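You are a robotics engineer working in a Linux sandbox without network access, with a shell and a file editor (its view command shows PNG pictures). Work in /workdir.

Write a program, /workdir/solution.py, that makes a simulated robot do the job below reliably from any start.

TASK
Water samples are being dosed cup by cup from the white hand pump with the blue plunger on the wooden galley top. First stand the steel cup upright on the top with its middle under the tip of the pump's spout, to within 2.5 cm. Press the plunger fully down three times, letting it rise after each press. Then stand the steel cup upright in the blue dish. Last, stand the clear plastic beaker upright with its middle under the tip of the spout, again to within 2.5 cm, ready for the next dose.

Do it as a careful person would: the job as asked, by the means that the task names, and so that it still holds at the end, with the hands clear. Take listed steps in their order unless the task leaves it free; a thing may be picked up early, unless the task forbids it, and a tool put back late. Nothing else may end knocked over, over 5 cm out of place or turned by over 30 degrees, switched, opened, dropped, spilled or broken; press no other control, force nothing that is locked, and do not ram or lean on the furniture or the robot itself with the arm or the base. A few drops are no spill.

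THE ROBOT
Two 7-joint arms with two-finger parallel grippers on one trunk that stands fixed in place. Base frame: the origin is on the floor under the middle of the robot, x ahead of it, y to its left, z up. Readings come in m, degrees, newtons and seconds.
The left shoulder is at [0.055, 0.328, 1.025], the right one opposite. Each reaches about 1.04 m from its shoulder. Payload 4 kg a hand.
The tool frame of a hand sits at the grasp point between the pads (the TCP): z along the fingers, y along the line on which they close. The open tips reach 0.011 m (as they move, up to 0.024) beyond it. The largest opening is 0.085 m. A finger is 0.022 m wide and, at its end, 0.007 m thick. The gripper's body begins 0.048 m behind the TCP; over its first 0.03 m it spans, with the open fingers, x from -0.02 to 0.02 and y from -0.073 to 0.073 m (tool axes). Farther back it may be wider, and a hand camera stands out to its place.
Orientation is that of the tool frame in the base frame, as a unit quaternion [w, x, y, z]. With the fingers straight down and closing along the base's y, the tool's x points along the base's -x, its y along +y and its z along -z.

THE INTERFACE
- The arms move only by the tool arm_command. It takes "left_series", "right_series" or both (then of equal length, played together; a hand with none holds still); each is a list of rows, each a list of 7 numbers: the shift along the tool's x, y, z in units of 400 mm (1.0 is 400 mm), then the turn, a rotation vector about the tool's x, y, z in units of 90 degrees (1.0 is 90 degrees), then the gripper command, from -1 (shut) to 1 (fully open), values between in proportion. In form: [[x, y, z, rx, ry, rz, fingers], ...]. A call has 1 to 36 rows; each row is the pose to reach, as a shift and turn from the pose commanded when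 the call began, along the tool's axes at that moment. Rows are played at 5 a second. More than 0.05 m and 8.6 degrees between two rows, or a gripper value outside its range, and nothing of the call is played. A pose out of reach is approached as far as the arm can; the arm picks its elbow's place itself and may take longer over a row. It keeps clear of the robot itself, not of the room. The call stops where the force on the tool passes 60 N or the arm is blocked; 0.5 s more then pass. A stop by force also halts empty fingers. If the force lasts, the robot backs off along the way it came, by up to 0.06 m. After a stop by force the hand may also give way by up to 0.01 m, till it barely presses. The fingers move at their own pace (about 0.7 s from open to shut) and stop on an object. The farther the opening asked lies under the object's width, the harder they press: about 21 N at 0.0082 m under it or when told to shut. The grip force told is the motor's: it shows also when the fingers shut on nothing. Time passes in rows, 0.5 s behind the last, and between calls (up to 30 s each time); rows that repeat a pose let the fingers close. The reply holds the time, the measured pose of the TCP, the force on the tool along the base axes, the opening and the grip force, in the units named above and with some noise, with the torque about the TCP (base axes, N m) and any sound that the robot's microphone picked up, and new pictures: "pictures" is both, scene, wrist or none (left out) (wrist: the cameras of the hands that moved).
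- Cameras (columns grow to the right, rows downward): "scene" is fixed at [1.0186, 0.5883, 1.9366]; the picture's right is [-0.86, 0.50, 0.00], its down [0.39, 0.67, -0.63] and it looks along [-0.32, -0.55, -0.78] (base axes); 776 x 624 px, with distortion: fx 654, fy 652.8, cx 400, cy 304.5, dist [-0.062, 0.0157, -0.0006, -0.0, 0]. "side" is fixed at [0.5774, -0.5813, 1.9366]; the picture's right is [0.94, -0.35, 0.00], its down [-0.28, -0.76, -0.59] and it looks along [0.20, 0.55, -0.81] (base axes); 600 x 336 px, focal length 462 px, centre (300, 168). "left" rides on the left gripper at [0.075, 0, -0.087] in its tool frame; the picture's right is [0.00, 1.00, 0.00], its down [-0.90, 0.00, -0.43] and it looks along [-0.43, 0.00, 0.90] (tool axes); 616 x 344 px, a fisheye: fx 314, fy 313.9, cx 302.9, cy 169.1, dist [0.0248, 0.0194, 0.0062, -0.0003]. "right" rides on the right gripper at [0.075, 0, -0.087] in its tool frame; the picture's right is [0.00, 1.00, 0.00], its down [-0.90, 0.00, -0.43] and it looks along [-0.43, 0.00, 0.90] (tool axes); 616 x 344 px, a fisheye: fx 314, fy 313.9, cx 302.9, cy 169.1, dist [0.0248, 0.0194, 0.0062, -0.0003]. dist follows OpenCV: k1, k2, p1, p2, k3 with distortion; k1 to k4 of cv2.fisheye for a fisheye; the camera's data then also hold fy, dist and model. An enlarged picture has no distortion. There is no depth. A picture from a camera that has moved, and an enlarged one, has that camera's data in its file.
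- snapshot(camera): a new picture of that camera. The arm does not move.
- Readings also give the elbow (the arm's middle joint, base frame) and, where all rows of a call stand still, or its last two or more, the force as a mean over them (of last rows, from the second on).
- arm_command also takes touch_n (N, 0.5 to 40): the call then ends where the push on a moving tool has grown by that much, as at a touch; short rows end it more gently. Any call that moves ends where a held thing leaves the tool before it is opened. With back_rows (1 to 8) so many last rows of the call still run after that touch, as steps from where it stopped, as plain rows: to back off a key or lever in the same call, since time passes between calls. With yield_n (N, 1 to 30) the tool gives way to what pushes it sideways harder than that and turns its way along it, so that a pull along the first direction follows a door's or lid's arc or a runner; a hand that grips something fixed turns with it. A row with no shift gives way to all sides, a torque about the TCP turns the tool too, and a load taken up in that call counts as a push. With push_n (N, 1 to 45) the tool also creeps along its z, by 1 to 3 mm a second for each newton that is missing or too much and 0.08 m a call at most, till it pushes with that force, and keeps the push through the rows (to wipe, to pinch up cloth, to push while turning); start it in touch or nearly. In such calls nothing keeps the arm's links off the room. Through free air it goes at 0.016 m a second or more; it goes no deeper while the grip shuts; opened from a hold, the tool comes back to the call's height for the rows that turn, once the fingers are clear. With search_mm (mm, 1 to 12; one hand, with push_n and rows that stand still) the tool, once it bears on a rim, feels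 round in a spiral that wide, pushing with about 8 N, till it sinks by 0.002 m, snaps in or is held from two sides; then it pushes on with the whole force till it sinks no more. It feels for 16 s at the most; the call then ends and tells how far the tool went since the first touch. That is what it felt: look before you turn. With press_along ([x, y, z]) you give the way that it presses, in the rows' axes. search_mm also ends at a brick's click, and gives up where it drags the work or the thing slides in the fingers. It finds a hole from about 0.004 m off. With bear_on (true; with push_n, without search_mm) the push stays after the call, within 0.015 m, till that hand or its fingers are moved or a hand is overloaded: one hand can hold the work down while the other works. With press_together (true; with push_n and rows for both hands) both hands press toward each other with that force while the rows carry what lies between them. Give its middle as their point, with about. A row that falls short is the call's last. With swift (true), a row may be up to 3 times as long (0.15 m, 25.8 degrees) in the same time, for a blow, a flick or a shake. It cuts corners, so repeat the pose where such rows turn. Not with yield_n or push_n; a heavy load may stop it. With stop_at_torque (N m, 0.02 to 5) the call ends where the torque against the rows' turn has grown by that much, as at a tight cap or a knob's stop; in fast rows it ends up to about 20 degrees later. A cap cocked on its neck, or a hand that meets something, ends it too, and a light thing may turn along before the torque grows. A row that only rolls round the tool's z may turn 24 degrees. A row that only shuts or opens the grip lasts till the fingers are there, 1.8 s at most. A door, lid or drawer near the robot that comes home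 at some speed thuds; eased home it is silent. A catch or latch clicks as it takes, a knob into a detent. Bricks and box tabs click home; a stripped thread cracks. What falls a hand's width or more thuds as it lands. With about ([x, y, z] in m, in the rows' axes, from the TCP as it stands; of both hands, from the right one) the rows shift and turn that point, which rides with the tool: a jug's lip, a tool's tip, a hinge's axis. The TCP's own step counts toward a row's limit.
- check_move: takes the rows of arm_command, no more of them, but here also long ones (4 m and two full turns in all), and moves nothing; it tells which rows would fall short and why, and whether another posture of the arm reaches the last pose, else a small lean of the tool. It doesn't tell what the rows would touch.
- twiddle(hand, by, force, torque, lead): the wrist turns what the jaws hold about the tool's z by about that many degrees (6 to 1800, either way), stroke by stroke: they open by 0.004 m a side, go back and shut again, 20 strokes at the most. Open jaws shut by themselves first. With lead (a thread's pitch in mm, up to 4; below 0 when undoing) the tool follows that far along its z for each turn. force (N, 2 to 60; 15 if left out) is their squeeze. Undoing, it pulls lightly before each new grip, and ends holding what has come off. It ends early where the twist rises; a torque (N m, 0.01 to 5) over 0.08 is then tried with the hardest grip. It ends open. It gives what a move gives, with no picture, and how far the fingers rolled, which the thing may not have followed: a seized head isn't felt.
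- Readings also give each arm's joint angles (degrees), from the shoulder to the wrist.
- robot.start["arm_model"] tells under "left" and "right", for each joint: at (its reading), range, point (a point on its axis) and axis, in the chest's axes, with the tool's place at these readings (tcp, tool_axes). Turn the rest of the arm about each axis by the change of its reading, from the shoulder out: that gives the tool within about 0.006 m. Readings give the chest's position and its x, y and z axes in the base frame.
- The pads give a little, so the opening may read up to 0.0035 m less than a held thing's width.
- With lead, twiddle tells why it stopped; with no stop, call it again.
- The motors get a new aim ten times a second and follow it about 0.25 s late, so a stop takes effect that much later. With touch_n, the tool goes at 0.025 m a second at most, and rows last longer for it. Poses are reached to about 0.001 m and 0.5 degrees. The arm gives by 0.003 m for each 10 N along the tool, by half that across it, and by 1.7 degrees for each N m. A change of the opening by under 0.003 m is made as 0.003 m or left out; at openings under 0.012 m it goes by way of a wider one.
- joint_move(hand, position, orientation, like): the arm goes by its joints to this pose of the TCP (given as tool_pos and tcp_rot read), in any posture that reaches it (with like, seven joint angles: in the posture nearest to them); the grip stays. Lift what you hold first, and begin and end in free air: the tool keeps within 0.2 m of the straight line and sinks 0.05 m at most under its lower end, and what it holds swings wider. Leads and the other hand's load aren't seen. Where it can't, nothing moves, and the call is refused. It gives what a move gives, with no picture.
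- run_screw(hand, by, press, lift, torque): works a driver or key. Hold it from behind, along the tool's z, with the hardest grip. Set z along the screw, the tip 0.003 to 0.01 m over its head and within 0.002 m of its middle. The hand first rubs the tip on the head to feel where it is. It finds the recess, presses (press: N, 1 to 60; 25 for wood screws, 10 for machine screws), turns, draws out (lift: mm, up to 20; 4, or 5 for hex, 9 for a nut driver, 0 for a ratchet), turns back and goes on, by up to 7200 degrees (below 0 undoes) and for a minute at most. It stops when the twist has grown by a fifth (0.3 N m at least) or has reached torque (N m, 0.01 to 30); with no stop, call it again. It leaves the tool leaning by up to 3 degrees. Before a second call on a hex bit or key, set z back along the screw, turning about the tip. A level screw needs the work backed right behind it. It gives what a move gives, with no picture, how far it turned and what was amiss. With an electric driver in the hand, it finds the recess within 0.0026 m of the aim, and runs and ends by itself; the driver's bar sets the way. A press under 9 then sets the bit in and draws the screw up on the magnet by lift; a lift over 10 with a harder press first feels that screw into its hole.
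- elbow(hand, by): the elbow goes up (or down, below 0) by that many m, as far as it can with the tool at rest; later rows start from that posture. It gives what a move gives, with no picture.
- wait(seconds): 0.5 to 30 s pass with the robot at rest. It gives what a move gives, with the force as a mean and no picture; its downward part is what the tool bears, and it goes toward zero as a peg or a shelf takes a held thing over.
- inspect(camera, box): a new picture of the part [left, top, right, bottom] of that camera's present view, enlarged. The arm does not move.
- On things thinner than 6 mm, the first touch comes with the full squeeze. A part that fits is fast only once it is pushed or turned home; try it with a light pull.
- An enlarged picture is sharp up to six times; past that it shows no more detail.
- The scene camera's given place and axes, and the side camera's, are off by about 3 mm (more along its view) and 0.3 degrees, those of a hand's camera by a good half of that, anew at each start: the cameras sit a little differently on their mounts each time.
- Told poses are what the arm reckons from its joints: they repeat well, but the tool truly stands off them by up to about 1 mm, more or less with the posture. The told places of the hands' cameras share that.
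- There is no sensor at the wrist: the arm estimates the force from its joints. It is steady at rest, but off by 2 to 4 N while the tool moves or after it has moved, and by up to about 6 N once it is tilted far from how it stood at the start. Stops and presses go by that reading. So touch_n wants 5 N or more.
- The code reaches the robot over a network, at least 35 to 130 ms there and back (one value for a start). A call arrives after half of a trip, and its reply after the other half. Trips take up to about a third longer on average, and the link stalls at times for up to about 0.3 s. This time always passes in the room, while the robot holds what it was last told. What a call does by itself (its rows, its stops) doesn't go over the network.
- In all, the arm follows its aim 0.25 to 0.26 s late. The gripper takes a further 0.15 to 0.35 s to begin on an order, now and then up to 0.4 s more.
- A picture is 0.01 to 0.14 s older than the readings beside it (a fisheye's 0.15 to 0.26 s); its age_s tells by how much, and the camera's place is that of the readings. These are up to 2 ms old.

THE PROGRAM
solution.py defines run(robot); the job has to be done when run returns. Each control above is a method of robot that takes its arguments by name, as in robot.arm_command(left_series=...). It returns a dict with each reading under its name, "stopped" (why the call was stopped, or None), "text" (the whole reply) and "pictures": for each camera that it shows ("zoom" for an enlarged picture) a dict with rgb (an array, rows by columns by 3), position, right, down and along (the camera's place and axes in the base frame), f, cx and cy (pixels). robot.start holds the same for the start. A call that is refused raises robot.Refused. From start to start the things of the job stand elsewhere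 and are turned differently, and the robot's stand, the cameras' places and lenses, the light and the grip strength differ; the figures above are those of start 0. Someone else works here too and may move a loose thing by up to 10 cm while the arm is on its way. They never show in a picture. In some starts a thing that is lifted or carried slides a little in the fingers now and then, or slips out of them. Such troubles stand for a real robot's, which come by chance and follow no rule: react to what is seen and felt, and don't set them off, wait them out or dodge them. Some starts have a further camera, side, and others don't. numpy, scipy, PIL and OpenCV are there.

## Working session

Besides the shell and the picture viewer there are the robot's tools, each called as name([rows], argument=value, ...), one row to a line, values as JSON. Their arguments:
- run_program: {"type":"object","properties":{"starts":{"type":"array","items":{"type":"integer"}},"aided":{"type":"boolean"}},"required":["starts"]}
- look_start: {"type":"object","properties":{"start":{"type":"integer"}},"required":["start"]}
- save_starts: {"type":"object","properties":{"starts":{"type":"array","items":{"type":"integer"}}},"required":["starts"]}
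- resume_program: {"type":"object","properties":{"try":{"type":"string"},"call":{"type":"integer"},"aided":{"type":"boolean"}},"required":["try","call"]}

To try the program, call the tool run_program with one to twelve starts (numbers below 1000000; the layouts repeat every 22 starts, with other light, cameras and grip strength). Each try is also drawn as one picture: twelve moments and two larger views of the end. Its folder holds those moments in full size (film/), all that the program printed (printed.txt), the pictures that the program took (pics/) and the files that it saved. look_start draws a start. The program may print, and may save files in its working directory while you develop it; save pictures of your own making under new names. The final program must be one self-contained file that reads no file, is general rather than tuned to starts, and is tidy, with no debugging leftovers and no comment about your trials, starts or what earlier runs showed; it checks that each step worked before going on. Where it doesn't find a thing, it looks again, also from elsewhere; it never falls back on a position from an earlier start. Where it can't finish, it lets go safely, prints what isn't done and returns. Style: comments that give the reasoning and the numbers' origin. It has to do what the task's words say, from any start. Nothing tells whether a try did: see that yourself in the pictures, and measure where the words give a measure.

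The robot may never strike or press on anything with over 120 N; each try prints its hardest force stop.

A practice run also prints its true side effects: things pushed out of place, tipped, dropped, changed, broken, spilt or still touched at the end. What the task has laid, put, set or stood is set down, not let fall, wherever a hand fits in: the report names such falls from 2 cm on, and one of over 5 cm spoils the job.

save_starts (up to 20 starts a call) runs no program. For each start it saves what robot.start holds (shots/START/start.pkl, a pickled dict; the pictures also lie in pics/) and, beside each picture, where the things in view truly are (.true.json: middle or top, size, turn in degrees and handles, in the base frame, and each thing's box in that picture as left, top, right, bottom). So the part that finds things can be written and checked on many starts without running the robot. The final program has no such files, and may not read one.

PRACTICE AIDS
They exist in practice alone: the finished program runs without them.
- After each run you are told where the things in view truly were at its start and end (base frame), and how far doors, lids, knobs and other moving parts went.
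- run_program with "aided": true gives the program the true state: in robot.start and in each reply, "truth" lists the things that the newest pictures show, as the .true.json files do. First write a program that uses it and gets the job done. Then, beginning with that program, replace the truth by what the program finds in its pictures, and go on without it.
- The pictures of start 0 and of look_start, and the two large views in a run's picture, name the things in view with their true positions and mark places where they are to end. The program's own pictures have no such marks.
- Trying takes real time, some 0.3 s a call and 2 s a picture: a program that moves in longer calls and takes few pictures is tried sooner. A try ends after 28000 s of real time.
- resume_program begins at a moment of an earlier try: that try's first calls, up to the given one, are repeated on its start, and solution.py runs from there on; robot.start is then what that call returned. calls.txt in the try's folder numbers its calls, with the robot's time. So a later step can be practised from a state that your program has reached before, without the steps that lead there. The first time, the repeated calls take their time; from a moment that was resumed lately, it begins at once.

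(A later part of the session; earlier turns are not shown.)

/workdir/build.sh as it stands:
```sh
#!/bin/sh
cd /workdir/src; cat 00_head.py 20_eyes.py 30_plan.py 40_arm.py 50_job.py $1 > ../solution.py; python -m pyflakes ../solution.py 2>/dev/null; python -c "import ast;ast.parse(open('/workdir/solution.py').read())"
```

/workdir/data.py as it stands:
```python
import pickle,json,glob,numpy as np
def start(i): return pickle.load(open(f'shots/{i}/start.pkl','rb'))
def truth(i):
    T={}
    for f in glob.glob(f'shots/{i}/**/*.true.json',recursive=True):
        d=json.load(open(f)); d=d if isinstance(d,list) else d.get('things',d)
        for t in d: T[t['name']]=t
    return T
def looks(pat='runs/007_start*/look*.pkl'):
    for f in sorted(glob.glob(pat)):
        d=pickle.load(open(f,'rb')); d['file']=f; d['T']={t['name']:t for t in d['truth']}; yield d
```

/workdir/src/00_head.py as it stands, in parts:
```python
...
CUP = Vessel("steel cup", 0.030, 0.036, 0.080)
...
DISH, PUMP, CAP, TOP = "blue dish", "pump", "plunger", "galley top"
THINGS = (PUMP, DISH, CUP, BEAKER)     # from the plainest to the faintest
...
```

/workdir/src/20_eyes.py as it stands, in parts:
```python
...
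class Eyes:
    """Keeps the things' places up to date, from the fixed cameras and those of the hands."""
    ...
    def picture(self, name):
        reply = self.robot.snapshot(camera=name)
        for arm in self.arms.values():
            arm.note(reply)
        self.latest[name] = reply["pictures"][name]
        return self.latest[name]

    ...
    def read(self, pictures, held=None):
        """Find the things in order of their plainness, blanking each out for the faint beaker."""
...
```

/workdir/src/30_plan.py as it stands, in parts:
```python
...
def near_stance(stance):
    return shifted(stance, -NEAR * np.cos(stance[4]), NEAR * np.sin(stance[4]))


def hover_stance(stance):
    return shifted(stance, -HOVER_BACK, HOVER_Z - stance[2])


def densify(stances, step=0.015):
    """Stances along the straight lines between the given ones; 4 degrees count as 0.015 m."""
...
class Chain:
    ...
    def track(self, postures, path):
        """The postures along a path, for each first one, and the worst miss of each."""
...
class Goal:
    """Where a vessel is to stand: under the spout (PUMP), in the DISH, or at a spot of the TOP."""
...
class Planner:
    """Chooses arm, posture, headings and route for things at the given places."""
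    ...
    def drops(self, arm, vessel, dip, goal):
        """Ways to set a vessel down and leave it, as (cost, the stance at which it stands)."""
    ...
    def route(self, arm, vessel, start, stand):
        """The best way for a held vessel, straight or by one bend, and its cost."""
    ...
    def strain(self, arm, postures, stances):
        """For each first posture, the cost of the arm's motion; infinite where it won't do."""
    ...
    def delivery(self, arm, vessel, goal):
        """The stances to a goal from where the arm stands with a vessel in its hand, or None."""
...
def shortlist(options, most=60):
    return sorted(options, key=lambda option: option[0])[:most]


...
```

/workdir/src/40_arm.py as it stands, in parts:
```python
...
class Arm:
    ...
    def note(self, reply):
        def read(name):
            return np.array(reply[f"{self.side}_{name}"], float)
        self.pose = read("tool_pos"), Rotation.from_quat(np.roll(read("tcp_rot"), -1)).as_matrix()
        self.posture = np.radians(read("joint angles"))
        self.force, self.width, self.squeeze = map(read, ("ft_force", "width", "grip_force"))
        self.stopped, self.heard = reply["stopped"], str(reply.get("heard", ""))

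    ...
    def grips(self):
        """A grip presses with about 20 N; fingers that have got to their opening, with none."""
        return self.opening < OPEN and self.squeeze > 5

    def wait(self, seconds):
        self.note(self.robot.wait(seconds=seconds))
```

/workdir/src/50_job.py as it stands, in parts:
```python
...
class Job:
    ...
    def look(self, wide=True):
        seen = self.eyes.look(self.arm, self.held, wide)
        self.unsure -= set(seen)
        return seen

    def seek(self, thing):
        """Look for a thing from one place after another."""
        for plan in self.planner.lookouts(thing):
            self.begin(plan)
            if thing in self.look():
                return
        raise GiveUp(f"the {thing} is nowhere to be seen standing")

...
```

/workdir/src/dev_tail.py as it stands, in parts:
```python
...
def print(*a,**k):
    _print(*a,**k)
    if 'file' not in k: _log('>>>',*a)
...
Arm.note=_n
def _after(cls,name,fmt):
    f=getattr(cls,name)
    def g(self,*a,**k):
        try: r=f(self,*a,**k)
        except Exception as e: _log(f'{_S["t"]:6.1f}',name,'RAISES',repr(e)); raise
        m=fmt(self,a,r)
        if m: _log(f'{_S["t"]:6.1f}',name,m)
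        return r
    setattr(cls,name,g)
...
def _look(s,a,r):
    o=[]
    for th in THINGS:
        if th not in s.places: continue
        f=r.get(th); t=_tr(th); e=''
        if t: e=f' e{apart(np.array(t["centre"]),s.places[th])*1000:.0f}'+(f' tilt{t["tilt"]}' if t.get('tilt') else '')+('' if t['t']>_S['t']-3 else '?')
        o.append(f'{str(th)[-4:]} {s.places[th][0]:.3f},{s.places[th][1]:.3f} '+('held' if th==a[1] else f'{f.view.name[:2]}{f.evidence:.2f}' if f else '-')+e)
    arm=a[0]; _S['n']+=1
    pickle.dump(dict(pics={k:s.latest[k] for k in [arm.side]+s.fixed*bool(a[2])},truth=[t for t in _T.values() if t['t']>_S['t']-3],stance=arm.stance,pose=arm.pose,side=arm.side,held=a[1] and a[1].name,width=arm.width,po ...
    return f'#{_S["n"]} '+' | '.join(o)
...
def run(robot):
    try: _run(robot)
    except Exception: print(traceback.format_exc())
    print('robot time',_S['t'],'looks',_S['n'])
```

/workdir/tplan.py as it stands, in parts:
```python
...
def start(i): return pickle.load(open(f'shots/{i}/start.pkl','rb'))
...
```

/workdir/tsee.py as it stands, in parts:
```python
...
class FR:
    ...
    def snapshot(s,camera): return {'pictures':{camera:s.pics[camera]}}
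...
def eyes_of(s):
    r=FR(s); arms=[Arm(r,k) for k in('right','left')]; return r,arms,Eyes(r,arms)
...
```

run_program(starts=[4,5], aided=true)

```text
start 4: the program ran to its end; ended at 22 s after 6 calls; force stops 0; side effects: none; picture: runs/011_start4/film.png
truly, at the start (base frame, m): steel cup middle [0.916, 0.032, 0.94], turned -96.0 degrees; galley top top [0.78, 0.02, 0.9], turned -90.0 degrees; galley pump plunger middle [0.96, -0.3, 1.084], slid to -0.0 (shut 0.0, open 0.03); weighing dish middle [0.831, 0.244, 0.917], turned -59.0 degrees; mixing beaker middle [0.613, -0.128, 0.938], turned 41.0 degrees; filter cleaning crank middle [0.443, -0.568, 1.125], turned to 0.0 degrees (shut 0.0, open 360.0); dust extractor start button middle [-0.02, -0.494, 1.11], slid to -0.0 (shut 0.0, open 0.005)
truly, at the end (base frame, m): steel cup middle [0.916, 0.032, 0.94], turned -96.0 degrees; galley top top [0.78, 0.02, 0.9], turned -90.0 degrees; galley pump plunger middle [0.96, -0.3, 1.084], slid to -0.0 (shut 0.0, open 0.03); weighing dish middle [0.831, 0.244, 0.917], turned -59.0 degrees; mixing beaker middle [0.613, -0.128, 0.938], turned 41.0 degrees
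truly, parts that move: galley pump plunger slides from 0 (shut) to 30 (open) mm: -0 at the start, -0 to -0 on the way, -0 at the end; filter cleaning crank turns from 0 (shut) to 360 (open) degrees: 0 at the start, 0 to 0 on the way, 0 at the end; dust extractor start button slides from 0 (shut) to 5 (open) mm: -0 at the start, -0 to -0 on the way, -0 at the end
Traceback (most recent call last):
  File "solution.py", line 1530, in run
    try: _run(robot)
         ~~~~^^^^^^^
  File "solution.py", line 1467, in run
    job.run()
    ~~~~~~~^^
  File "solution.py", line 1229, in run
    self.steps_left()[0][1]()
    ~~~~~~~~~~~~~~~~~~~~~~~^^
  File "solution.py", line 1205, in <lambda>
    lambda: self.bring(CUP, UNDER_SPOUT)),
            ~~~~~~~~~~^^^^^^^^^^^^^^^^^^
  File "solution.py", line 1325, in bring
    self.take(vessel, plan)
    ~~~~~~~~~^^^^^^^^^^^^^^
  File "solution.py", line 1333, in take
    grip = self.aim_at(vessel, planned)
  File "solution.py", line 1494, in g
    try: r=f(self,*a,**k)
           ~^^^^^^^^^^^^^
  File "solution.py", line 1346, in aim_at
    if vessel not in self.look(wide=not self.low):
                     ~~~~~~~~~^^^^^^^^^^^^^^^^^^^
  File "solution.py", line 1257, in look
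    seen = self.eyes.look(self.arm, self.held, wide)
  File "solution.py", line 1494, in g
    try: r=f(self,*a,**k)
           ~^^^^^^^^^^^^^
  File "solution.py", line 476, in look
    pictures = {name: self.picture(name) for name in [arm.side] + self.fixed * wide}
                      ~~~~~~~~~~~~^^^^^^
  File "solution.py", line 423, in picture
    arm.note(reply)
    ~~~~~~~~^^^^^^^
  File "solution.py", line 1488, in _n
    _note(self,reply); h=self.side; _S['t']=reply['time']
    ~~~~~^^^^^^^^^^^^
  File "solution.py", line 1071, in note
    self.pose = read("tool_pos"), Rotation.from_quat(np.roll(read("tcp_rot"), -1)).as_matrix()
                ~~~~^^^^^^^^^^^^
  File "solution.py", line 1070, in read
    return np.array(reply[f"{self.side}_{name}"], float)
                    ~~~~~^^^^^^^^^^^^^^^^^^^^^^^
KeyError: 'right_tool_pos'

robot time 22.1 looks 0

start 5: the program ran to its end; ended at 23 s after 6 calls; force stops 0; side effects: none; picture: runs/011_start5/film.png
truly, at the start (base frame, m): steel cup middle [0.724, 0.036, 0.94], turned 20.0 degrees; galley top top [0.78, 0.02, 0.9], turned -90.0 degrees; galley pump plunger middle [0.96, -0.3, 1.084], slid to -0.0 (shut 0.0, open 0.03); weighing dish middle [0.926, -0.034, 0.917], turned -94.0 degrees; mixing beaker middle [0.751, -0.306, 0.938], turned 175.0 degrees; filter cleaning crank middle [0.443, -0.568, 1.125], turned to 0.0 degrees (shut 0.0, open 360.0); dust extractor start button middle [-0.02, -0.494, 1.11], slid to -0.0 (shut 0.0, open 0.005)
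truly, at the end (base frame, m): steel cup middle [0.724, 0.036, 0.94], turned 20.0 degrees; galley top top [0.78, 0.02, 0.9], turned -90.0 degrees; galley pump plunger middle [0.96, -0.3, 1.084], slid to -0.0 (shut 0.0, open 0.03); weighing dish middle [0.926, -0.034, 0.917], turned -94.0 degrees; mixing beaker middle [0.751, -0.306, 0.938], turned 175.0 degrees; filter cleaning crank middle [0.443, -0.568, 1.125], turned to 0.0 degrees (shut 0.0, open 360.0); cross screwdriver middle [0.776, -0.514, 0.955], turned -176.0 degrees; spanner middle [0.807, -0.61, 0.944], turned 175.0 degrees
truly, parts that move: galley pump plunger slides from 0 (shut) to 30 (open) mm: -0 at the start, -0 to -0 on the way, -0 at the end; filter cleaning crank turns from 0 (shut) to 360 (open) degrees: 0 at the start, 0 to 0 on the way, 0 at the end; dust extractor start button slides from 0 (shut) to 5 (open) mm: -0 at the start, -0 to -0 on the way, -0 at the end
Traceback (most recent call last):
  File "solution.py", line 1530, in run
    try: _run(robot)
         ~~~~^^^^^^^
  File "solution.py", line 1467, in run
    job.run()
    ~~~~~~~^^
  File "solution.py", line 1229, in run
    self.steps_left()[0][1]()
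    ~~~~~~~~~~~~~~~~~~~~~~~^^
  File "solution.py", line 1205, in <lambda>
    lambda: self.bring(CUP, UNDER_SPOUT)),
            ~~~~~~~~~~^^^^^^^^^^^^^^^^^^
  File "solution.py", line 1325, in bring
    self.take(vessel, plan)
    ~~~~~~~~~^^^^^^^^^^^^^^
  File "solution.py", line 1333, in take
    grip = self.aim_at(vessel, planned)
  File "solution.py", line 1494, in g
    try: r=f(self,*a,**k)
           ~^^^^^^^^^^^^^
  File "solution.py", line 1346, in aim_at
    if vessel not in self.look(wide=not self.low):
                     ~~~~~~~~~^^^^^^^^^^^^^^^^^^^
  File "solution.py", line 1257, in look
    seen = self.eyes.look(self.arm, self.held, wide)
  File "solution.py", line 1494, in g
    try: r=f(self,*a,**k)
           ~^^^^^^^^^^^^^
  File "solution.py", line 476, in look
    pictures = {name: self.picture(name) for name in [arm.side] + self.fixed * wide}
                      ~~~~~~~~~~~~^^^^^^
  File "solution.py", line 423, in picture
    arm.note(reply)
    ~~~~~~~~^^^^^^^
  File "solution.py", line 1488, in _n
    _note(self,reply); h=self.side; _S['t']=reply['time']
    ~~~~~^^^^^^^^^^^^
  File "solution.py", line 1071, in note
    self.pose = read("tool_pos"), Rotation.from_quat(np.roll(read("tcp_rot"), -1)).as_matrix()
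                ~~~~^^^^^^^^^^^^
  File "solution.py", line 1070, in read
    return np.array(reply[f"{self.side}_{name}"], float)
                    ~~~~~^^^^^^^^^^^^^^^^^^^^^^^
KeyError: 'right_tool_pos'

robot time 23.0 looks 0
```

```bash
cd /workdir; python - <<'E'
s=open('src/20_eyes.py').read()
s=s.replace('''        reply = self.robot.snapshot(camera=name)
        for arm in self.arms.values():
            arm.note(reply)
        self.latest[name] = reply["pictures"][name]
''','''        self.latest[name] = self.robot.snapshot(camera=name)["pictures"][name]
''')
open('src/20_eyes.py','w').write(s)
s=open('src/50_job.py').read()
s=s.replace('''            self.look()
            if not arm.grips():''','''            self.look()
            arm.wait(0.5)                  # for a new reading of the grip: the look took time
            if not arm.grips():''')
open('src/50_job.py','w').write(s)
s=open('src/dev_tail.py').read()
s=s.replace('''def _after(''','''def _pic(self,name):
    reply=self.robot.snapshot(camera=name)
    for t in reply.get('truth') or []: _T[t['name']]=dict(t,t=_S['t'])
    self.latest[name]=reply['pictures'][name]; return self.latest[name]
Eyes.picture=_pic
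def _after(''',1)
s=s.replace("t['t']>_S['t']-3","t['t']==_S['t']").replace("print(traceback.format_exc())","print(traceback.format_exc()[-700:])")
open('src/dev_tail.py','w').write(s)
E
./build.sh dev_tail.py
```

```text
(no output)
```

run_program(starts=[4,5], aided=true)

```text
start 4: the program ran to its end; ended at 218 s after 192 calls; force stops 0; side effects: none; picture: runs/012_start4/film.png
truly, at the start (base frame, m): steel cup middle [0.916, 0.032, 0.94], turned -96.0 degrees; galley top top [0.78, 0.02, 0.9], turned -90.0 degrees; galley pump plunger middle [0.96, -0.3, 1.084], slid to -0.0 (shut 0.0, open 0.03); weighing dish middle [0.831, 0.244, 0.917], turned -59.0 degrees; mixing beaker middle [0.613, -0.128, 0.938], turned 41.0 degrees; filter cleaning crank middle [0.443, -0.568, 1.125], turned to 0.0 degrees (shut 0.0, open 360.0); dust extractor start button middle [-0.02, -0.494, 1.11], slid to -0.0 (shut 0.0, open 0.005)
truly, at the end (base frame, m): steel cup middle [0.837, 0.248, 0.944], turned -66.0 degrees; galley top top [0.78, 0.02, 0.9], turned -90.0 degrees; galley pump plunger middle [0.96, -0.3, 1.084], slid to -0.0 (shut 0.0, open 0.03); weighing dish middle [0.831, 0.244, 0.917], turned -59.0 degrees; mixing beaker middle [0.86, -0.295, 0.938], turned 13.0 degrees; cross screwdriver middle [0.776, -0.514, 0.955], turned -176.0 degrees; filter cleaning crank middle [0.443, -0.568, 1.125], turned to 0.0 degrees (shut 0.0, open 360.0); spanner middle [0.807, -0.61, 0.944], turned 175.0 degrees
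truly, parts that move: galley pump plunger slides from 0 (shut) to 30 (open) mm: -0 at the start, -0 to 30 on the way, -0 at the end; filter cleaning crank turns from 0 (shut) to 360 (open) degrees: 0 at the start, 0 to 0 on the way, 0 at the end; dust extractor start button slides from 0 (shut) to 5 (open) mm: -0 at the start, -0 to -0 on the way, -0 at the end; cutlery drawer slides from 0 (shut) to 320 (open) mm: 0 at the start, 0 to 0 on the way, 0 at the end; galley side flap turns from 0 (shut) to 90 (open) degrees: -0 at the start, -0 to -0 on the way, -0 at the end
Done: the dosed cup stands in the dish and the beaker under the spout.
robot time 217.7 looks 38

start 5: the program ran to its end; ended at 352 s after 292 calls; force stops 0; side effects: none; picture: runs/012_start5/film.png
truly, at the start (base frame, m): steel cup middle [0.724, 0.036, 0.94], turned 20.0 degrees; galley top top [0.78, 0.02, 0.9], turned -90.0 degrees; galley pump plunger middle [0.96, -0.3, 1.084], slid to -0.0 (shut 0.0, open 0.03); weighing dish middle [0.926, -0.034, 0.917], turned -94.0 degrees; mixing beaker middle [0.751, -0.306, 0.938], turned 175.0 degrees; filter cleaning crank middle [0.443, -0.568, 1.125], turned to 0.0 degrees (shut 0.0, open 360.0); dust extractor start button middle [-0.02, -0.494, 1.11], slid to -0.0 (shut 0.0, open 0.005)
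truly, at the end (base frame, m): steel cup middle [0.928, -0.031, 0.944], turned 44.0 degrees; galley top top [0.78, 0.02, 0.9], turned -90.0 degrees; galley pump plunger middle [0.96, -0.3, 1.084], slid to -0.0 (shut 0.0, open 0.03); weighing dish middle [0.926, -0.034, 0.917], turned -94.0 degrees; mixing beaker middle [0.859, -0.3, 0.938], turned 175.0 degrees; cross screwdriver middle [0.776, -0.514, 0.955], turned -176.0 degrees; filter cleaning crank middle [0.443, -0.568, 1.125], turned to 0.0 degrees (shut 0.0, open 360.0)
truly, parts that move: galley pump plunger slides from 0 (shut) to 30 (open) mm: -0 at the start, -0 to 30 on the way, -0 at the end; filter cleaning crank turns from 0 (shut) to 360 (open) degrees: 0 at the start, 0 to 0 on the way, 0 at the end; dust extractor start button slides from 0 (shut) to 5 (open) mm: -0 at the start, -0 to -0 on the way, -0 at the end; cutlery drawer slides from 0 (shut) to 320 (open) mm: 0 at the start, 0 to 0 on the way, 0 at the end
Planning anew: there is no clear way on for the steel cup.
Planning anew: the steel cup has slid in the fingers.
Planning anew: the clear beaker has slid in the fingers.
Done: the dosed cup stands in the dish and the beaker under the spout.
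robot time 351.5 looks 60
```

```bash
cd /workdir; cut -c1-230 runs/012_start5/log.txt | grep -v " play " 
```

```text
   0.0 survey {'galley top': array([0.778 , 0.0201, 1.5713]), 'pump': array([ 0.9531, -0.309 ,  3.1421]), 'blue dish': array([ 0.9214, -0.0412,  1.4965]), 'steel cup': array([0.7167, 0.028 , 0.    ]), 'clear beaker': array([ 0.741
   0.0 detour (Vessel(name='clear beaker', foot=0.03, rim=0.04, height=0.075), Goal(kind='galley top', spot=array([ 0.6281, -0.28  ])))
== begin right [0.6166 -0.2760 1.1600 h-19 d30.0] [0.6863 -0.3002 0.9845 h-19 d30.0] [0.7395 -0.3186 0.9520 h-19 d30.0] carry [0.7395 -0.3186 0.9640 h-19 d30.0] [0.6828 -0.2990 0.9640 h-17 d30.0] [0.6262 -0.2795 0.9640 h-15 d30.0]
  22.2 swing r [0.6160 -0.2766 1.1598 h-19 d29.9] miss 0.0 F [-1.1  1.2  1.5] w 0.0851 g 0 q [   3    8  -25  107 -105  -43   86]  
  23.0 look #1 pump 0.961,-0.296 sc0.74 e4 | dish 0.930,-0.028 sc0.96 e7 |  cup 0.725,0.041 sc0.92 e5 | aker 0.749,-0.307 ri1.00 e2
  23.0 aim_at [0.7473 -0.3059 0.9520 h-19 d30.0]
  25.9 look #2 pump 0.961,-0.296 ri0.42 e4 | dish 0.930,-0.028 ri0.49 e7 |  cup 0.725,0.041 - e5 | aker 0.749,-0.308 ri0.99 e3
  25.9 aim_at [0.7467 -0.3069 0.9520 h-19 d30.0]
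  28.2 look #3 pump 0.961,-0.296 ri0.31 e4 | dish 0.930,-0.028 ri0.35 e7 |  cup 0.725,0.041 - e5 | aker 0.749,-0.307 ri0.98 e2
  28.2 aim_at [0.7473 -0.3065 0.9520 h-19 d30.0]
  34.6 note_grip [ 0.0016 -0.0005 -0.0001]
  34.6 delivery [0.7469 -0.3065 0.9640 h-19 d30.1] [0.6866 -0.2928 0.9640 h-22 d30.1] [0.6263 -0.2792 0.9640 h-25 d30.1] [0.6263 -0.2792 0.9520 h-25 d30.1]
  37.6 look #4 pump 0.961,-0.296 sc0.73 e4 | dish 0.930,-0.028 sc0.96 e7 |  cup 0.725,0.041 sc0.92 e5 | aker 0.688,-0.293 held e3
  41.6 look #5 pump 0.961,-0.296 sc0.72 e4 | dish 0.930,-0.028 sc0.95 e7 |  cup 0.725,0.041 sc0.92 e5 | aker 0.628,-0.280 held e3
  45.2 lower early 0.5
  49.0 look #6 pump 0.961,-0.296 - e4 | dish 0.930,-0.028 ri0.38 e7 |  cup 0.725,0.041 - e5 | aker 0.628,-0.281 ri0.98 e2
  52.5 look #7 pump 0.962,-0.296 sc0.72 e4 | dish 0.930,-0.028 sc0.96 e7 |  cup 0.725,0.037 ri1.00 e1 | aker 0.628,-0.281 ri1.00 e2
== begin right [0.5999 -0.0059 1.1600 h19 d30.0] [0.6697 0.0180 0.9845 h19 d30.0] [0.7229 0.0362 0.9520 h19 d30.0] carry [0.7229 0.0362 0.9640 h19 d30.0] [0.7912 -0.1299 0.9640 h6 d30.0] [0.8595 -0.2959 0.9640 h-8 d30.0] [0.8595 -
  57.8 swing r [0.5999 -0.0055 1.1596 h19 d30.0] miss 0.0 F [0.9 0.3 2.1] w 0.0851 g 0 q [  18   13  -27  101 -106  -26  100]  
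  58.6 look #8 pump 0.962,-0.298 sc0.72 e3 | dish 0.930,-0.030 sc0.95 e6 |  cup 0.723,0.035 ri0.94 e2 | aker 0.628,-0.281 si0.98 e2
  58.6 aim_at [0.7210 0.0342 0.9520 h19 d30.0]
  61.6 look #9 pump 0.962,-0.298 - e3 | dish 0.924,-0.036 ri0.99 e2 |  cup 0.724,0.035 ri0.87 e1 | aker 0.628,-0.281 - e2
  61.6 aim_at [0.7218 0.0344 0.9520 h19 d30.0]
  64.0 look #10 pump 0.962,-0.298 - e3 | dish 0.923,-0.034 ri0.94 e3 |  cup 0.722,0.036 ri0.91 e2 | aker 0.628,-0.281 - e2
  64.0 aim_at [0.7204 0.0351 0.9520 h19 d30.0]
  70.5 note_grip [ 0.0012 -0.0004  0.0017]
  70.5 delivery [0.7197 0.0357 0.9640 h19 d30.1] [0.7898 -0.1307 0.9640 h1 d30.1] [0.8599 -0.2970 0.9640 h-18 d30.1] [0.8599 -0.2970 0.9520 h-18 d30.1]
  74.5 look #11 pump 0.961,-0.299 sc0.72 e2 | dish 0.930,-0.031 sc0.95 e5 |  cup 0.758,-0.048 held e3 | aker 0.628,-0.281 si0.96 e2
  76.1 delivery [0.7556 -0.0483 0.9640 h10 d30.3] [0.8076 -0.1735 0.9640 h-4 d30.3] [0.8595 -0.2986 0.9640 h-18 d30.3] [0.8595 -0.2986 0.9520 h-18 d30.3]
  79.1 look #12 pump 0.961,-0.299 sc0.72 e2 | dish 0.930,-0.031 sc0.95 e5 |  cup 0.783,-0.110 held e3 | aker 0.628,-0.281 sc1.00 e2
  83.2 look #13 pump 0.961,-0.299 sc0.72 e2 | dish 0.930,-0.031 sc0.96 e5 |  cup 0.810,-0.174 held e2 | aker 0.628,-0.281 sc0.50 e2
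  87.4 look #14 pump 0.961,-0.299 sc0.72 e2 | dish 0.930,-0.031 sc0.96 e5 |  cup 0.835,-0.236 held e2 | aker 0.628,-0.281 si0.87 e2
  91.7 look #15 pump 0.961,-0.299 sc0.55 e2 | dish 0.930,-0.031 sc0.96 e5 |  cup 0.862,-0.300 held e2 | aker 0.628,-0.281 si0.97 e2
  95.7 lower early -0.3
  99.3 look #16 pump 0.961,-0.299 - e2 | dish 0.930,-0.031 - e5 |  cup 0.863,-0.300 ri0.87 e1 | aker 0.628,-0.281 - e2
 102.8 look #17 pump 0.958,-0.302 ri0.73 e3 | dish 0.930,-0.031 sc0.96 e5 |  cup 0.863,-0.300 ri0.83 e1 | aker 0.628,-0.281 si0.98 e2
== begin right [0.7424 -0.3088 1.1600 h2 d30.0] [0.9423 -0.3027 1.1315 h2 d30.0] [0.9423 -0.3027 1.0865 h2 d30.0] carry cost 0.00 q [ 38.  21.  50.  96. -68.  20.  59.]
 108.1 swing r [0.7420 -0.3082 1.1601 h2 d29.9] miss 0.0 F [-1.6  0.3  1.9] w 0.0851 g 0 q [ 36  20  47  96 -66  18  57]  
 109.0 look #18 pump 0.958,-0.302 ri0.67 e3 | dish 0.930,-0.032 sc0.96 e4 |  cup 0.863,-0.300 ri0.92 e1 | aker 0.628,-0.281 sc1.00 e2
 114.2 look #19 pump 0.958,-0.302 sc0.51 e3 | dish 0.930,-0.032 sc0.96 e4 |  cup 0.863,-0.300 sc0.66 e1 | aker 0.628,-0.281 sc1.00 e2
 124.0 look #20 pump 0.958,-0.302 ri0.71 e3 | dish 0.930,-0.032 sc0.96 e4 |  cup 0.863,-0.300 ri0.91 e1 | aker 0.628,-0.281 sc1.00 e2
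 129.7 look #21 pump 0.958,-0.302 sc0.57 e3 | dish 0.929,-0.032 sc0.96 e3 |  cup 0.863,-0.300 sc0.66 e1 | aker 0.628,-0.281 sc1.00 e2
 139.7 look #22 pump 0.957,-0.302 ri0.66 e3 | dish 0.929,-0.032 sc0.96 e3 |  cup 0.863,-0.300 ri0.92 e1 | aker 0.628,-0.281 sc1.00 e2
 145.4 look #23 pump 0.957,-0.302 sc0.51 e3 | dish 0.928,-0.032 sc0.96 e3 |  cup 0.863,-0.300 sc0.66 e1 | aker 0.628,-0.281 sc1.00 e2
 155.3 look #24 pump 0.957,-0.302 ri0.68 e4 | dish 0.928,-0.032 sc0.96 e3 |  cup 0.863,-0.300 ri0.88 e1 | aker 0.628,-0.281 sc1.00 e2
== begin right [0.7320 -0.2816 1.1600 h-8 d30.0] [0.8050 -0.2917 0.9845 h-8 d30.0] [0.8608 -0.2993 0.9520 h-8 d30.0] carry [0.8608 -0.2993 0.9640 h-8 d30.0] [0.8123 -0.2451 0.9640 h-2 d30.0] [0.8724 -0.1329 0.9640 h14 d30.0] [0.87
 160.2 swing r [0.7315 -0.2813 1.1598 h-8 d30.0] miss 0.0 F [-0.1  1.   2. ] w 0.0851 g 0 q [ 62  35  83  96 -70  26  42]  
 161.1 look #25 pump 0.959,-0.303 ri0.73 e3 | dish 0.927,-0.032 sc0.96 e2 |  cup 0.863,-0.301 ri0.84 e2 | aker 0.628,-0.281 si0.98 e2
 161.1 aim_at [0.8615 -0.3005 0.9520 h-8 d30.0]
 164.2 look #26 pump 0.959,-0.303 ri0.48 e3 | dish 0.927,-0.032 - e2 |  cup 0.862,-0.299 ri0.78 e1 | aker 0.628,-0.281 - e2
 164.2 aim_at [0.8600 -0.2983 0.9520 h-8 d30.0]
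 166.5 look #27 pump 0.959,-0.303 - e3 | dish 0.927,-0.032 ri0.41 e2 |  cup 0.862,-0.300 ri0.90 e1 | aker 0.628,-0.281 - e2
 166.5 aim_at [0.8601 -0.2999 0.9520 h-8 d30.0]
 173.0 note_grip [-0.0004 -0.0003  0.0016]
 173.0 delivery NONE
>>> Planning anew: there is no clear way on for the steel cup.
 174.5 lower early -0.5
 178.2 look #28 pump 0.959,-0.303 ri0.39 e3 | dish 0.927,-0.032 ri0.41 e2 |  cup 0.862,-0.300 ri0.92 e2 | aker 0.628,-0.281 - e2
 182.2 look #29 pump 0.959,-0.303 ri0.70 e3 | dish 0.928,-0.032 sc0.96 e3 |  cup 0.862,-0.300 ri0.84 e2 | aker 0.628,-0.281 sc1.00 e2
== begin right [0.7454 -0.2387 1.1600 h-28 d30.0] [0.8105 -0.2731 0.9845 h-28 d30.0] [0.8603 -0.2995 0.9520 h-28 d30.0] carry [0.8603 -0.2995 0.9640 h-28 d30.0] [0.8930 -0.1659 0.9640 h-9 d30.0] [0.8995 -0.1392 0.9640 h-6 d30.0] [
 193.2 swing r [0.7450 -0.2387 1.1601 h-28 d29.8] miss 0.0 F [0.5 1.4 0.6] w 0.0848 g 0 q [  12   30  -23   77 -105  -60   90]  
 194.1 look #30 pump 0.959,-0.303 ri0.64 e3 | dish 0.927,-0.032 sc0.96 e2 |  cup 0.862,-0.298 ri0.70 e1 | aker 0.628,-0.281 si1.00 e2
 194.1 aim_at [0.8599 -0.2975 0.9520 h-28 d30.0]
 196.6 look #31 pump 0.959,-0.303 ri0.49 e3 | dish 0.927,-0.032 - e2 |  cup 0.863,-0.300 ri0.69 e1 | aker 0.628,-0.281 - e2
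 196.6 aim_at [0.8608 -0.2987 0.9520 h-28 d30.0]
 198.9 look #32 pump 0.959,-0.303 - e3 | dish 0.927,-0.032 - e2 |  cup 0.863,-0.299 ri0.77 e0 | aker 0.628,-0.281 - e2
 198.9 aim_at [0.8615 -0.2983 0.9520 h-28 d30.0]
 205.2 note_grip [-0.0006 -0.0001  0.0015]
 205.2 delivery [0.8613 -0.2982 0.9640 h-28 d29.9] [0.8934 -0.1653 0.9640 h-9 d29.9] [0.8998 -0.1388 0.9640 h-6 d29.9] [0.8998 -0.1388 1.0050 h-6 d29.9] [0.9254 -0.0325 1.0050 h9 d29.9] [0.9254 -0.0325 0.9560 h9 d29.9]
 208.5 look #33 pump 0.959,-0.303 sc0.70 e3 | dish 0.927,-0.032 sc0.96 e2 |  cup 0.880,-0.232 held e1 tilt1 | aker 0.628,-0.281 si0.77 e2
 210.2 has_slid SLID
>>> Planning anew: the steel cup has slid in the fingers.
 213.3 lower early 6.3
 217.0 look #34 pump 0.959,-0.303 - e3 | dish 0.927,-0.032 ri0.37 e2 |  cup 0.880,-0.232 ri0.74 e0 | aker 0.628,-0.281 - e2
 220.5 look #35 pump 0.958,-0.301 ri0.75 e3 | dish 0.927,-0.032 sc0.96 e2 |  cup 0.879,-0.232 ri0.87 e1 | aker 0.628,-0.281 si0.98 e2
== begin right [0.7828 -0.1415 1.1600 h-43 d30.0] [0.8365 -0.1920 0.9845 h-43 d30.0] [0.8776 -0.2305 0.9520 h-43 d30.0] carry [0.8776 -0.2305 0.9640 h-43 d30.0] [0.8980 -0.1456 0.9640 h-21 d30.0] [0.8980 -0.1456 1.0050 h-21 d30.0]
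 225.9 swing r [0.7827 -0.1410 1.1597 h-43 d29.9] miss 0.0 F [-0.8  1.7  3. ] w 0.0851 g 0 q [  31   53  -16   32 -107  -87   99]  
 226.7 look #36 pump 0.955,-0.296 ri0.67 e6 | dish 0.927,-0.032 sc0.96 e2 |  cup 0.878,-0.229 ri0.92 e3 | aker 0.628,-0.281 si0.97 e2
 226.7 aim_at [0.8764 -0.2279 0.9520 h-43 d30.0]
 229.2 look #37 pump 0.955,-0.296 ri0.44 e6 | dish 0.927,-0.032 - e2 |  cup 0.879,-0.232 ri0.83 e1 | aker 0.628,-0.281 - e2
 229.2 aim_at [0.8779 -0.2303 0.9520 h-43 d30.0]
 231.5 look #38 pump 0.955,-0.296 - e6 | dish 0.927,-0.032 - e2 |  cup 0.879,-0.231 ri0.90 e1 | aker 0.628,-0.281 - e2
 231.5 aim_at [0.8776 -0.2301 0.9520 h-43 d30.0]
 237.9 note_grip [-0.0002  0.0014 -0.0005]
 237.9 delivery [0.8773 -0.2306 0.9640 h-43 d29.7] [0.8977 -0.1457 0.9640 h-21 d29.7] [0.8977 -0.1457 1.0050 h-21 d29.7] [0.9011 -0.1315 1.0050 h-17 d29.7] [0.9249 -0.0325 1.0050 h9 d29.7] [0.9249 -0.0325 0.9560 h9 d29.7]
 241.9 look #39 pump 0.958,-0.300 sc0.72 e2 | dish 0.927,-0.032 sc0.83 e2 |  cup 0.900,-0.145 held e2 | aker 0.628,-0.281 si0.97 e2
 246.1 look #40 pump 0.958,-0.300 sc0.72 e2 | dish 0.927,-0.032 sc0.92 e2 |  cup 0.900,-0.147 held e2 | aker 0.628,-0.281 si0.94 e2
 247.7 delivery [0.8980 -0.1463 0.9640 h-21 d29.9] [0.9007 -0.1349 0.9640 h-18 d29.9] [0.9007 -0.1349 1.0050 h-18 d29.9] [0.9114 -0.0893 1.0050 h-6 d29.9] [0.9247 -0.0323 1.0050 h9 d29.9] [0.9247 -0.0323 0.9560 h9 d29.9]
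 250.1 look #41 pump 0.959,-0.300 sc0.72 e1 | dish 0.927,-0.032 sc0.82 e2 |  cup 0.899,-0.147 held e2 | aker 0.628,-0.281 si0.97 e2
 254.6 look #42 pump 0.958,-0.300 sc0.72 e2 | dish 0.927,-0.032 sc0.85 e3 |  cup 0.903,-0.135 held e2 | aker 0.628,-0.281 si0.96 e2
 259.6 look #43 pump 0.958,-0.300 sc0.72 e2 | dish 0.927,-0.032 sc0.70 e3 |  cup 0.913,-0.088 held e2 | aker 0.628,-0.281 si0.97 e2
 264.6 look #44 pump 0.958,-0.300 sc0.72 e2 | dish 0.927,-0.032 sc0.63 e3 |  cup 0.927,-0.032 held e2 | aker 0.628,-0.281 si0.98 e2
 271.0 lower early 0.3
 275.8 look #45 pump 0.958,-0.300 - e2 | dish 0.927,-0.032 ri0.42 e3 |  cup 0.927,-0.032 ri0.89 e1 | aker 0.628,-0.281 - e2
 279.3 look #46 pump 0.957,-0.301 ri0.83 e3 | dish 0.927,-0.032 sc0.97 e2 |  cup 0.927,-0.032 ri0.87 e1 | aker 0.628,-0.281 si1.00 e2
== begin right [0.5006 -0.2465 1.1600 h-15 d30.0] [0.5718 -0.2656 0.9845 h-15 d30.0] [0.6262 -0.2802 0.9520 h-15 d30.0] carry [0.6262 -0.2802 0.9640 h-15 d30.0] [0.7409 -0.2903 0.9640 h-16 d30.0] [0.8556 -0.3004 0.9640 h-18 d30.0]
 284.2 swing r [0.5002 -0.2461 1.1601 h-15 d29.8] miss 0.0 F [-1.7 -0.2  3.3] w 0.0851 g 0 q [  11   -7  -25  120 -112  -44   85]  
 285.1 look #47 pump 0.957,-0.301 sc0.72 e3 | dish 0.927,-0.032 sc0.97 e2 |  cup 0.927,-0.032 ri0.99 e1 | aker 0.628,-0.282 ri1.00 e2
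 285.1 aim_at [0.6262 -0.2811 0.9520 h-15 d30.0]
 287.9 look #48 pump 0.957,-0.301 ri0.28 e3 | dish 0.927,-0.032 - e2 |  cup 0.927,-0.032 ri0.89 e1 | aker 0.628,-0.281 ri0.98 e2
 287.9 aim_at [0.6260 -0.2803 0.9520 h-15 d30.0]
 290.3 look #49 pump 0.957,-0.301 - e3 | dish 0.927,-0.032 - e2 |  cup 0.927,-0.032 ri0.46 e1 | aker 0.629,-0.281 ri0.97 e1
 290.3 aim_at [0.6270 -0.2803 0.9520 h-15 d30.0]
 296.9 note_grip [0.0009 0.0005 0.0007]
 296.9 delivery [0.6270 -0.2801 0.9640 h-15 d29.8] [0.7413 -0.2902 0.9640 h-16 d29.8] [0.8556 -0.3004 0.9640 h-18 d29.8] [0.8556 -0.3004 0.9520 h-18 d29.8]
 299.8 look #50 pump 0.957,-0.301 sc0.73 e3 | dish 0.927,-0.032 sc0.97 e2 |  cup 0.927,-0.032 sc0.72 e1 | aker 0.686,-0.286 held e2
 304.4 look #51 pump 0.957,-0.301 sc0.74 e3 | dish 0.927,-0.032 sc0.97 e2 |  cup 0.927,-0.032 sc0.72 e1 | aker 0.743,-0.291 held e5 tilt14
 305.9 has_slid SLID
>>> Planning anew: the clear beaker has slid in the fingers.
 308.8 lower early 8.6
 312.4 look #52 pump 0.957,-0.301 ri0.31 e3 | dish 0.927,-0.032 - e2 |  cup 0.927,-0.032 ri0.41 e1 | aker 0.732,-0.288 ri0.99 e3
 315.8 look #53 pump 0.957,-0.301 sc0.73 e3 | dish 0.927,-0.032 sc0.97 e2 |  cup 0.927,-0.032 ri1.00 e1 | aker 0.732,-0.288 ri1.00 e3
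== begin right [0.6255 -0.2094 1.1600 h-36 d30.0] [0.6848 -0.2531 0.9845 h-36 d30.0] [0.7301 -0.2865 0.9520 h-36 d30.0] carry [0.7301 -0.2865 0.9640 h-36 d30.0] [0.7929 -0.2933 0.9640 h-32 d30.0] [0.8557 -0.3000 0.9640 h-28 d30.0]
 320.5 swing r [0.6257 -0.2097 1.1594 h-36 d30.0] miss 0.0 F [-2.6 -1.3  2.6] w 0.0851 g 0 q [  14   25  -37   87 -103  -81   75]  
 321.4 look #54 pump 0.957,-0.301 ri0.78 e3 | dish 0.928,-0.032 sc0.97 e3 |  cup 0.927,-0.032 ri0.99 e1 | aker 0.733,-0.287 ri1.00 e2
 321.4 aim_at [0.7311 -0.2863 0.9520 h-36 d30.0]
 324.1 look #55 pump 0.957,-0.301 ri0.39 e3 | dish 0.928,-0.032 ri0.41 e3 |  cup 0.927,-0.032 - e1 | aker 0.733,-0.287 ri0.99 e2
 324.1 aim_at [0.7313 -0.2861 0.9520 h-36 d30.0]
 326.4 look #56 pump 0.957,-0.301 ri0.30 e3 | dish 0.928,-0.032 - e3 |  cup 0.927,-0.032 - e1 | aker 0.733,-0.289 ri0.99 e2
 326.4 aim_at [0.7318 -0.2874 0.9520 h-36 d30.0]
 333.0 note_grip [ 0.0011 -0.0004  0.0003]
 333.0 delivery [0.7318 -0.2870 0.9640 h-36 d30.0] [0.7938 -0.2935 0.9640 h-32 d30.0] [0.8557 -0.3000 0.9640 h-28 d30.0] [0.8557 -0.3000 0.9520 h-28 d30.0]
 336.0 look #57 pump 0.957,-0.301 sc0.74 e3 | dish 0.928,-0.032 sc0.97 e3 |  cup 0.927,-0.032 sc0.72 e1 | aker 0.795,-0.295 held e2
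 340.1 look #58 pump 0.957,-0.301 sc0.53 e3 | dish 0.928,-0.032 sc0.97 e3 |  cup 0.927,-0.032 sc0.72 e1 | aker 0.858,-0.301 held e1
 343.8 lower early -0.0
 348.0 look #59 pump 0.957,-0.301 - e3 | dish 0.928,-0.032 - e3 |  cup 0.927,-0.032 - e1 | aker 0.858,-0.302 ri0.74 e2
 351.5 look #60 pump 0.959,-0.302 ri0.81 e2 | dish 0.928,-0.032 sc0.97 e3 |  cup 0.927,-0.032 ri0.98 e1 | aker 0.858,-0.302 ri0.75 e2
>>> Done: the dosed cup stands in the dish and the beaker under the spout.
>>> robot time 351.5 looks 60
```

View /workdir/runs/012_start5/film.png

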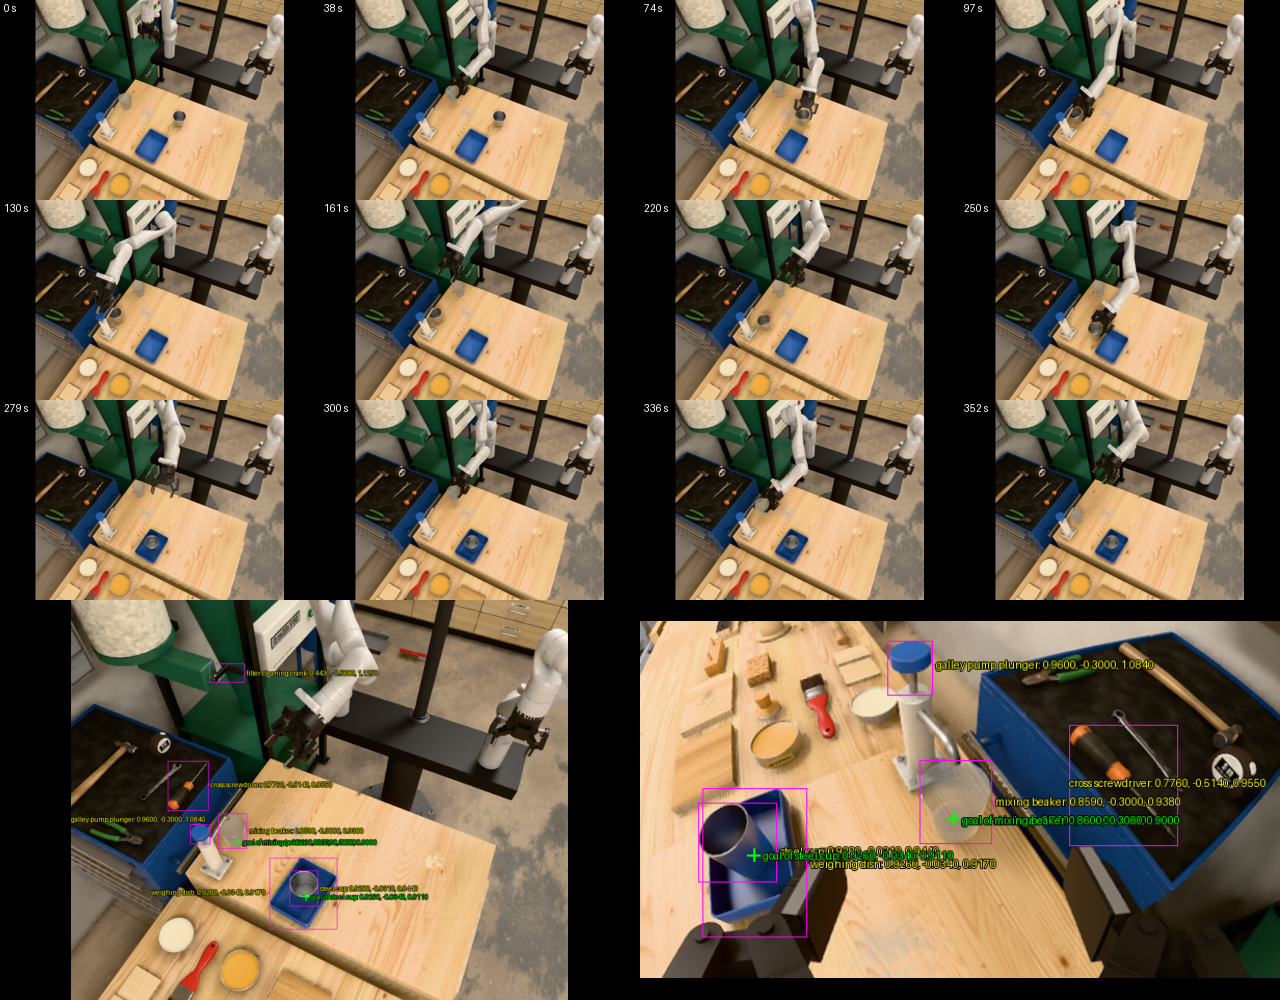

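```bash
cd /workdir; grep -n "173.0\|^ 17[0-2]" runs/012_start5/log.txt | cut -c1-200; grep "== begin" runs/012_start5/log.txt | sed -n 4p; cat > t_del.py <<'E'
exec(open('tsee.py').read())
import pickle
d=pickle.load(open('runs/012_start5/look027.pkl','rb')); s=start(5); r,arms,E=eyes_of(s)
BY={str(k):k for k in (*THINGS,TOP)}; P={BY[k]:v for k,v in d['places'].items()}
a=arms[0]; pl=Planner(arms,P); g=np.r_[0.8601,-0.2999,0.9520,d['stance'][3:]]
a.posture=a.chain.track(d['posture'][None],densify([d['stance'],g]))[0][0,-1]; a.stance=g; print(np.degrees(a.posture))
for cost,stand in shortlist(list(pl.drops(a,CUP,g[4],Goal(DISH)))):
    carry,eff=pl.route(a,CUP,g,stand)
    if carry:
        tr,miss=a.chain.track(a.posture[None],densify([g]+carry+[near_stance(stand),hover_stance(stand)])); tr=tr[0]
        print(round(cost,2),np.degrees(stand[3]).round(),'miss',miss,'step',abs(np.diff(tr,axis=0)).max().round(2),'straight',np.degrees(abs(tr[:,5]).min()).round(),'room',np.degrees(np.minimum(tr-a.chain.limits[:,0],a.chain.limits[:,1]-tr).min(0)).round(),pl.strain(a,a.posture[None],[g]+carry+[near_stance(stand),hover_stance(stand)]))
    else: print(cost,'no route')
E
python t_del.py
```

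```text
103: 170.0 play 12 r [0.8601 -0.2999 0.9520 h-8 d30.0] miss 0.6 F [-1.4 -0.4  1.1] w 0.0851 g 0 q [  39   60   63   87 -121   25   76]  
104: 171.8 play 3 r [0.8603 -0.2997 0.9515 h-8 d30.2] miss 0.4 F [-1.5  0.2  1.2] w 0.0688 g 30 q [  39   61   63   87 -121   25   76]  
105: 173.0 play 3 r [0.8603 -0.2997 0.9515 h-8 d30.2] miss 0.4 F [-1.8  0.4  1.3] w 0.0688 g 19 q [  39   61   63   87 -121   25   76]  
106: 173.0 note_grip [-0.0004 -0.0003  0.0016]
107: 173.0 delivery NONE
== begin right [0.7320 -0.2816 1.1600 h-8 d30.0] [0.8050 -0.2917 0.9845 h-8 d30.0] [0.8608 -0.2993 0.9520 h-8 d30.0] carry [0.8608 -0.2993 0.9640 h-8 d30.0] [0.8123 -0.2451 0.9640 h-2 d30.0] [0.8724 -0.1329 0.9640 h14 d30.0] [0.8724 -0.1329 1.0050 h14 d30.0] [0.9259 -0.0331 1.0050 h29 d30.0] [0.9259 -0.0331 0.9560 h29 d30.0] cost 5.05 q [ 63.  37.  86.  96. -73.  29.  43.]
[  39.268   60.653   63.268   87.094 -122.001   25.124   76.818]
2.0 19.0 miss [0.] step 0.07 straight 24.0 room [123.  60. 108.  48.  48.  80.  92.] [0.308]
2.01 9.0 miss [0.] step 0.09 straight 16.0 room [115.  58. 103.  50.  53.  84.  98.] [0.461]
2.01 29.0 miss [0.] step 0.07 straight 24.0 room [127.  58. 108.  48.  48.  66.  90.] [0.285]
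2.06 -1.0 miss [0.] step 0.13 straight 11.0 room [110.  51.  90.  44.  53.  77.  98.] [0.809]
2.06 39.0 miss [0.] step 0.1 straight 24.0 room [128.  56. 107.  44.  47.  52.  88.] [0.285]
2.14 -11.0 miss [0.] step 0.21 straight 8.0 room [112.  45.  80.  31.  53.  64.  98.] [1.05]
2.14 49.0 miss [0.] step 0.15 straight 24.0 room [128.  53. 107.  31.  47.  40.  85.] [0.318]
2.96 19.0 miss [0.] step 0.07 straight 24.0 room [122.  61. 110.  56.  53.  81.  98.] [0.251]
2.97 9.0 miss [0.] step 0.09 straight 15.0 room [113.  60. 103.  54.  53.  85.  98.] [0.531]
2.97 29.0 miss [0.] step 0.08 straight 24.0 room [127.  60. 109.  54.  50.  66.  88.] [0.265]
3.02 -1.0 miss [0.] step 0.13 straight 10.0 room [108.  52.  90.  48.  53.  78.  98.] [0.841]
3.02 39.0 miss [0.] step 0.09 straight 24.0 room [128.  57. 107.  47.  47.  51.  87.] [0.274]
3.1 -11.0 miss [0.] step 0.24 straight 7.0 room [109.  45.  80.  36.  53.  64.  98.] [inf]
3.1 49.0 miss [0.] step 0.14 straight 24.0 room [128.  54. 107.  36.  47.  39.  84.] [0.304]
```

```bash
cd /workdir; cat >> t_del.py <<'E'
print('----')
rng=np.random.default_rng(0)
for k in range(12):
    g2=np.r_[0.8603,-0.2997,0.9515,g[3],np.radians(30.2)]+rng.normal(0,1,5)*[1e-4,1e-4,1e-4,2e-3,1e-3]
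    a.stance=g2; a.posture=np.radians([39,61,63,87,-121,25,76]); w=pl.delivery(a,CUP,Goal(DISH)); print(w is not None,len(list(pl.drops(a,CUP,g2[4],Goal(DISH)))),end=' ')
print(P, a.chain.shoulder, np.degrees(a.idle), np.degrees(arms[1].idle))
E
python t_del.py | sed -n '/----/,$p'; sed -n '96,108p' runs/012_start5/log.txt | cut -c1-200
```

```text
----
False 0 False 0 False 0 False 0 False 0 False 0 False 0 False 0 False 0 False 0 False 0 False 0 {'galley top': array([0.778, 0.02 , 1.571]), 'pump': array([ 0.959, -0.303,  3.142]), 'blue dish': array([ 0.927, -0.032,  1.496]), Vessel(name='steel cup', foot=0.03, rim=0.036, height=0.08): array([ 0.862, -0.3  ,  0.   ]), Vessel(name='clear beaker', foot=0.03, rim=0.04, height=0.075): array([ 0.628, -0.281,  0.   ])} [ 0.06  -0.33   1.025] [ 80.7  -7.4  74.2  92.9   7.1  89.  173.2] [109.8 -34.3  65.8  92.8  31.5 100.8 138.2]
 161.1 aim_at [0.8615 -0.3005 0.9520 h-8 d30.0]
 164.2 play 10 r [0.7838 -0.2898 1.0372 h-8 d30.0] miss 0.6 F [-0.4  0.8  0.5] w 0.0851 g 0 q [  48   45   66   98 -110   22   76]  
 164.2 look #26 pump 0.959,-0.303 ri0.48 e3 | dish 0.927,-0.032 - e2 |  cup 0.862,-0.299 ri0.78 e1 | aker 0.628,-0.281 - e2
 164.2 aim_at [0.8600 -0.2983 0.9520 h-8 d30.0]
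 166.5 play 6 r [0.8042 -0.2906 0.9845 h-8 d30.0] miss 0.4 F [-0.4  0.9  2.4] w 0.0851 g 0 q [  47   55   68   98 -123   27   81]  
 166.5 look #27 pump 0.959,-0.303 - e3 | dish 0.927,-0.032 ri0.41 e2 |  cup 0.862,-0.300 ri0.90 e1 | aker 0.628,-0.281 - e2
 166.5 aim_at [0.8601 -0.2999 0.9520 h-8 d30.0]
 170.0 play 12 r [0.8601 -0.2999 0.9520 h-8 d30.0] miss 0.6 F [-1.4 -0.4  1.1] w 0.0851 g 0 q [  39   60   63   87 -121   25   76]  
 171.8 play 3 r [0.8603 -0.2997 0.9515 h-8 d30.2] miss 0.4 F [-1.5  0.2  1.2] w 0.0688 g 30 q [  39   61   63   87 -121   25   76]  
 173.0 play 3 r [0.8603 -0.2997 0.9515 h-8 d30.2] miss 0.4 F [-1.8  0.4  1.3] w 0.0688 g 19 q [  39   61   63   87 -121   25   76]  
 173.0 note_grip [-0.0004 -0.0003  0.0016]
 173.0 delivery NONE
>>> Planning anew: there is no clear way on for the steel cup.
```

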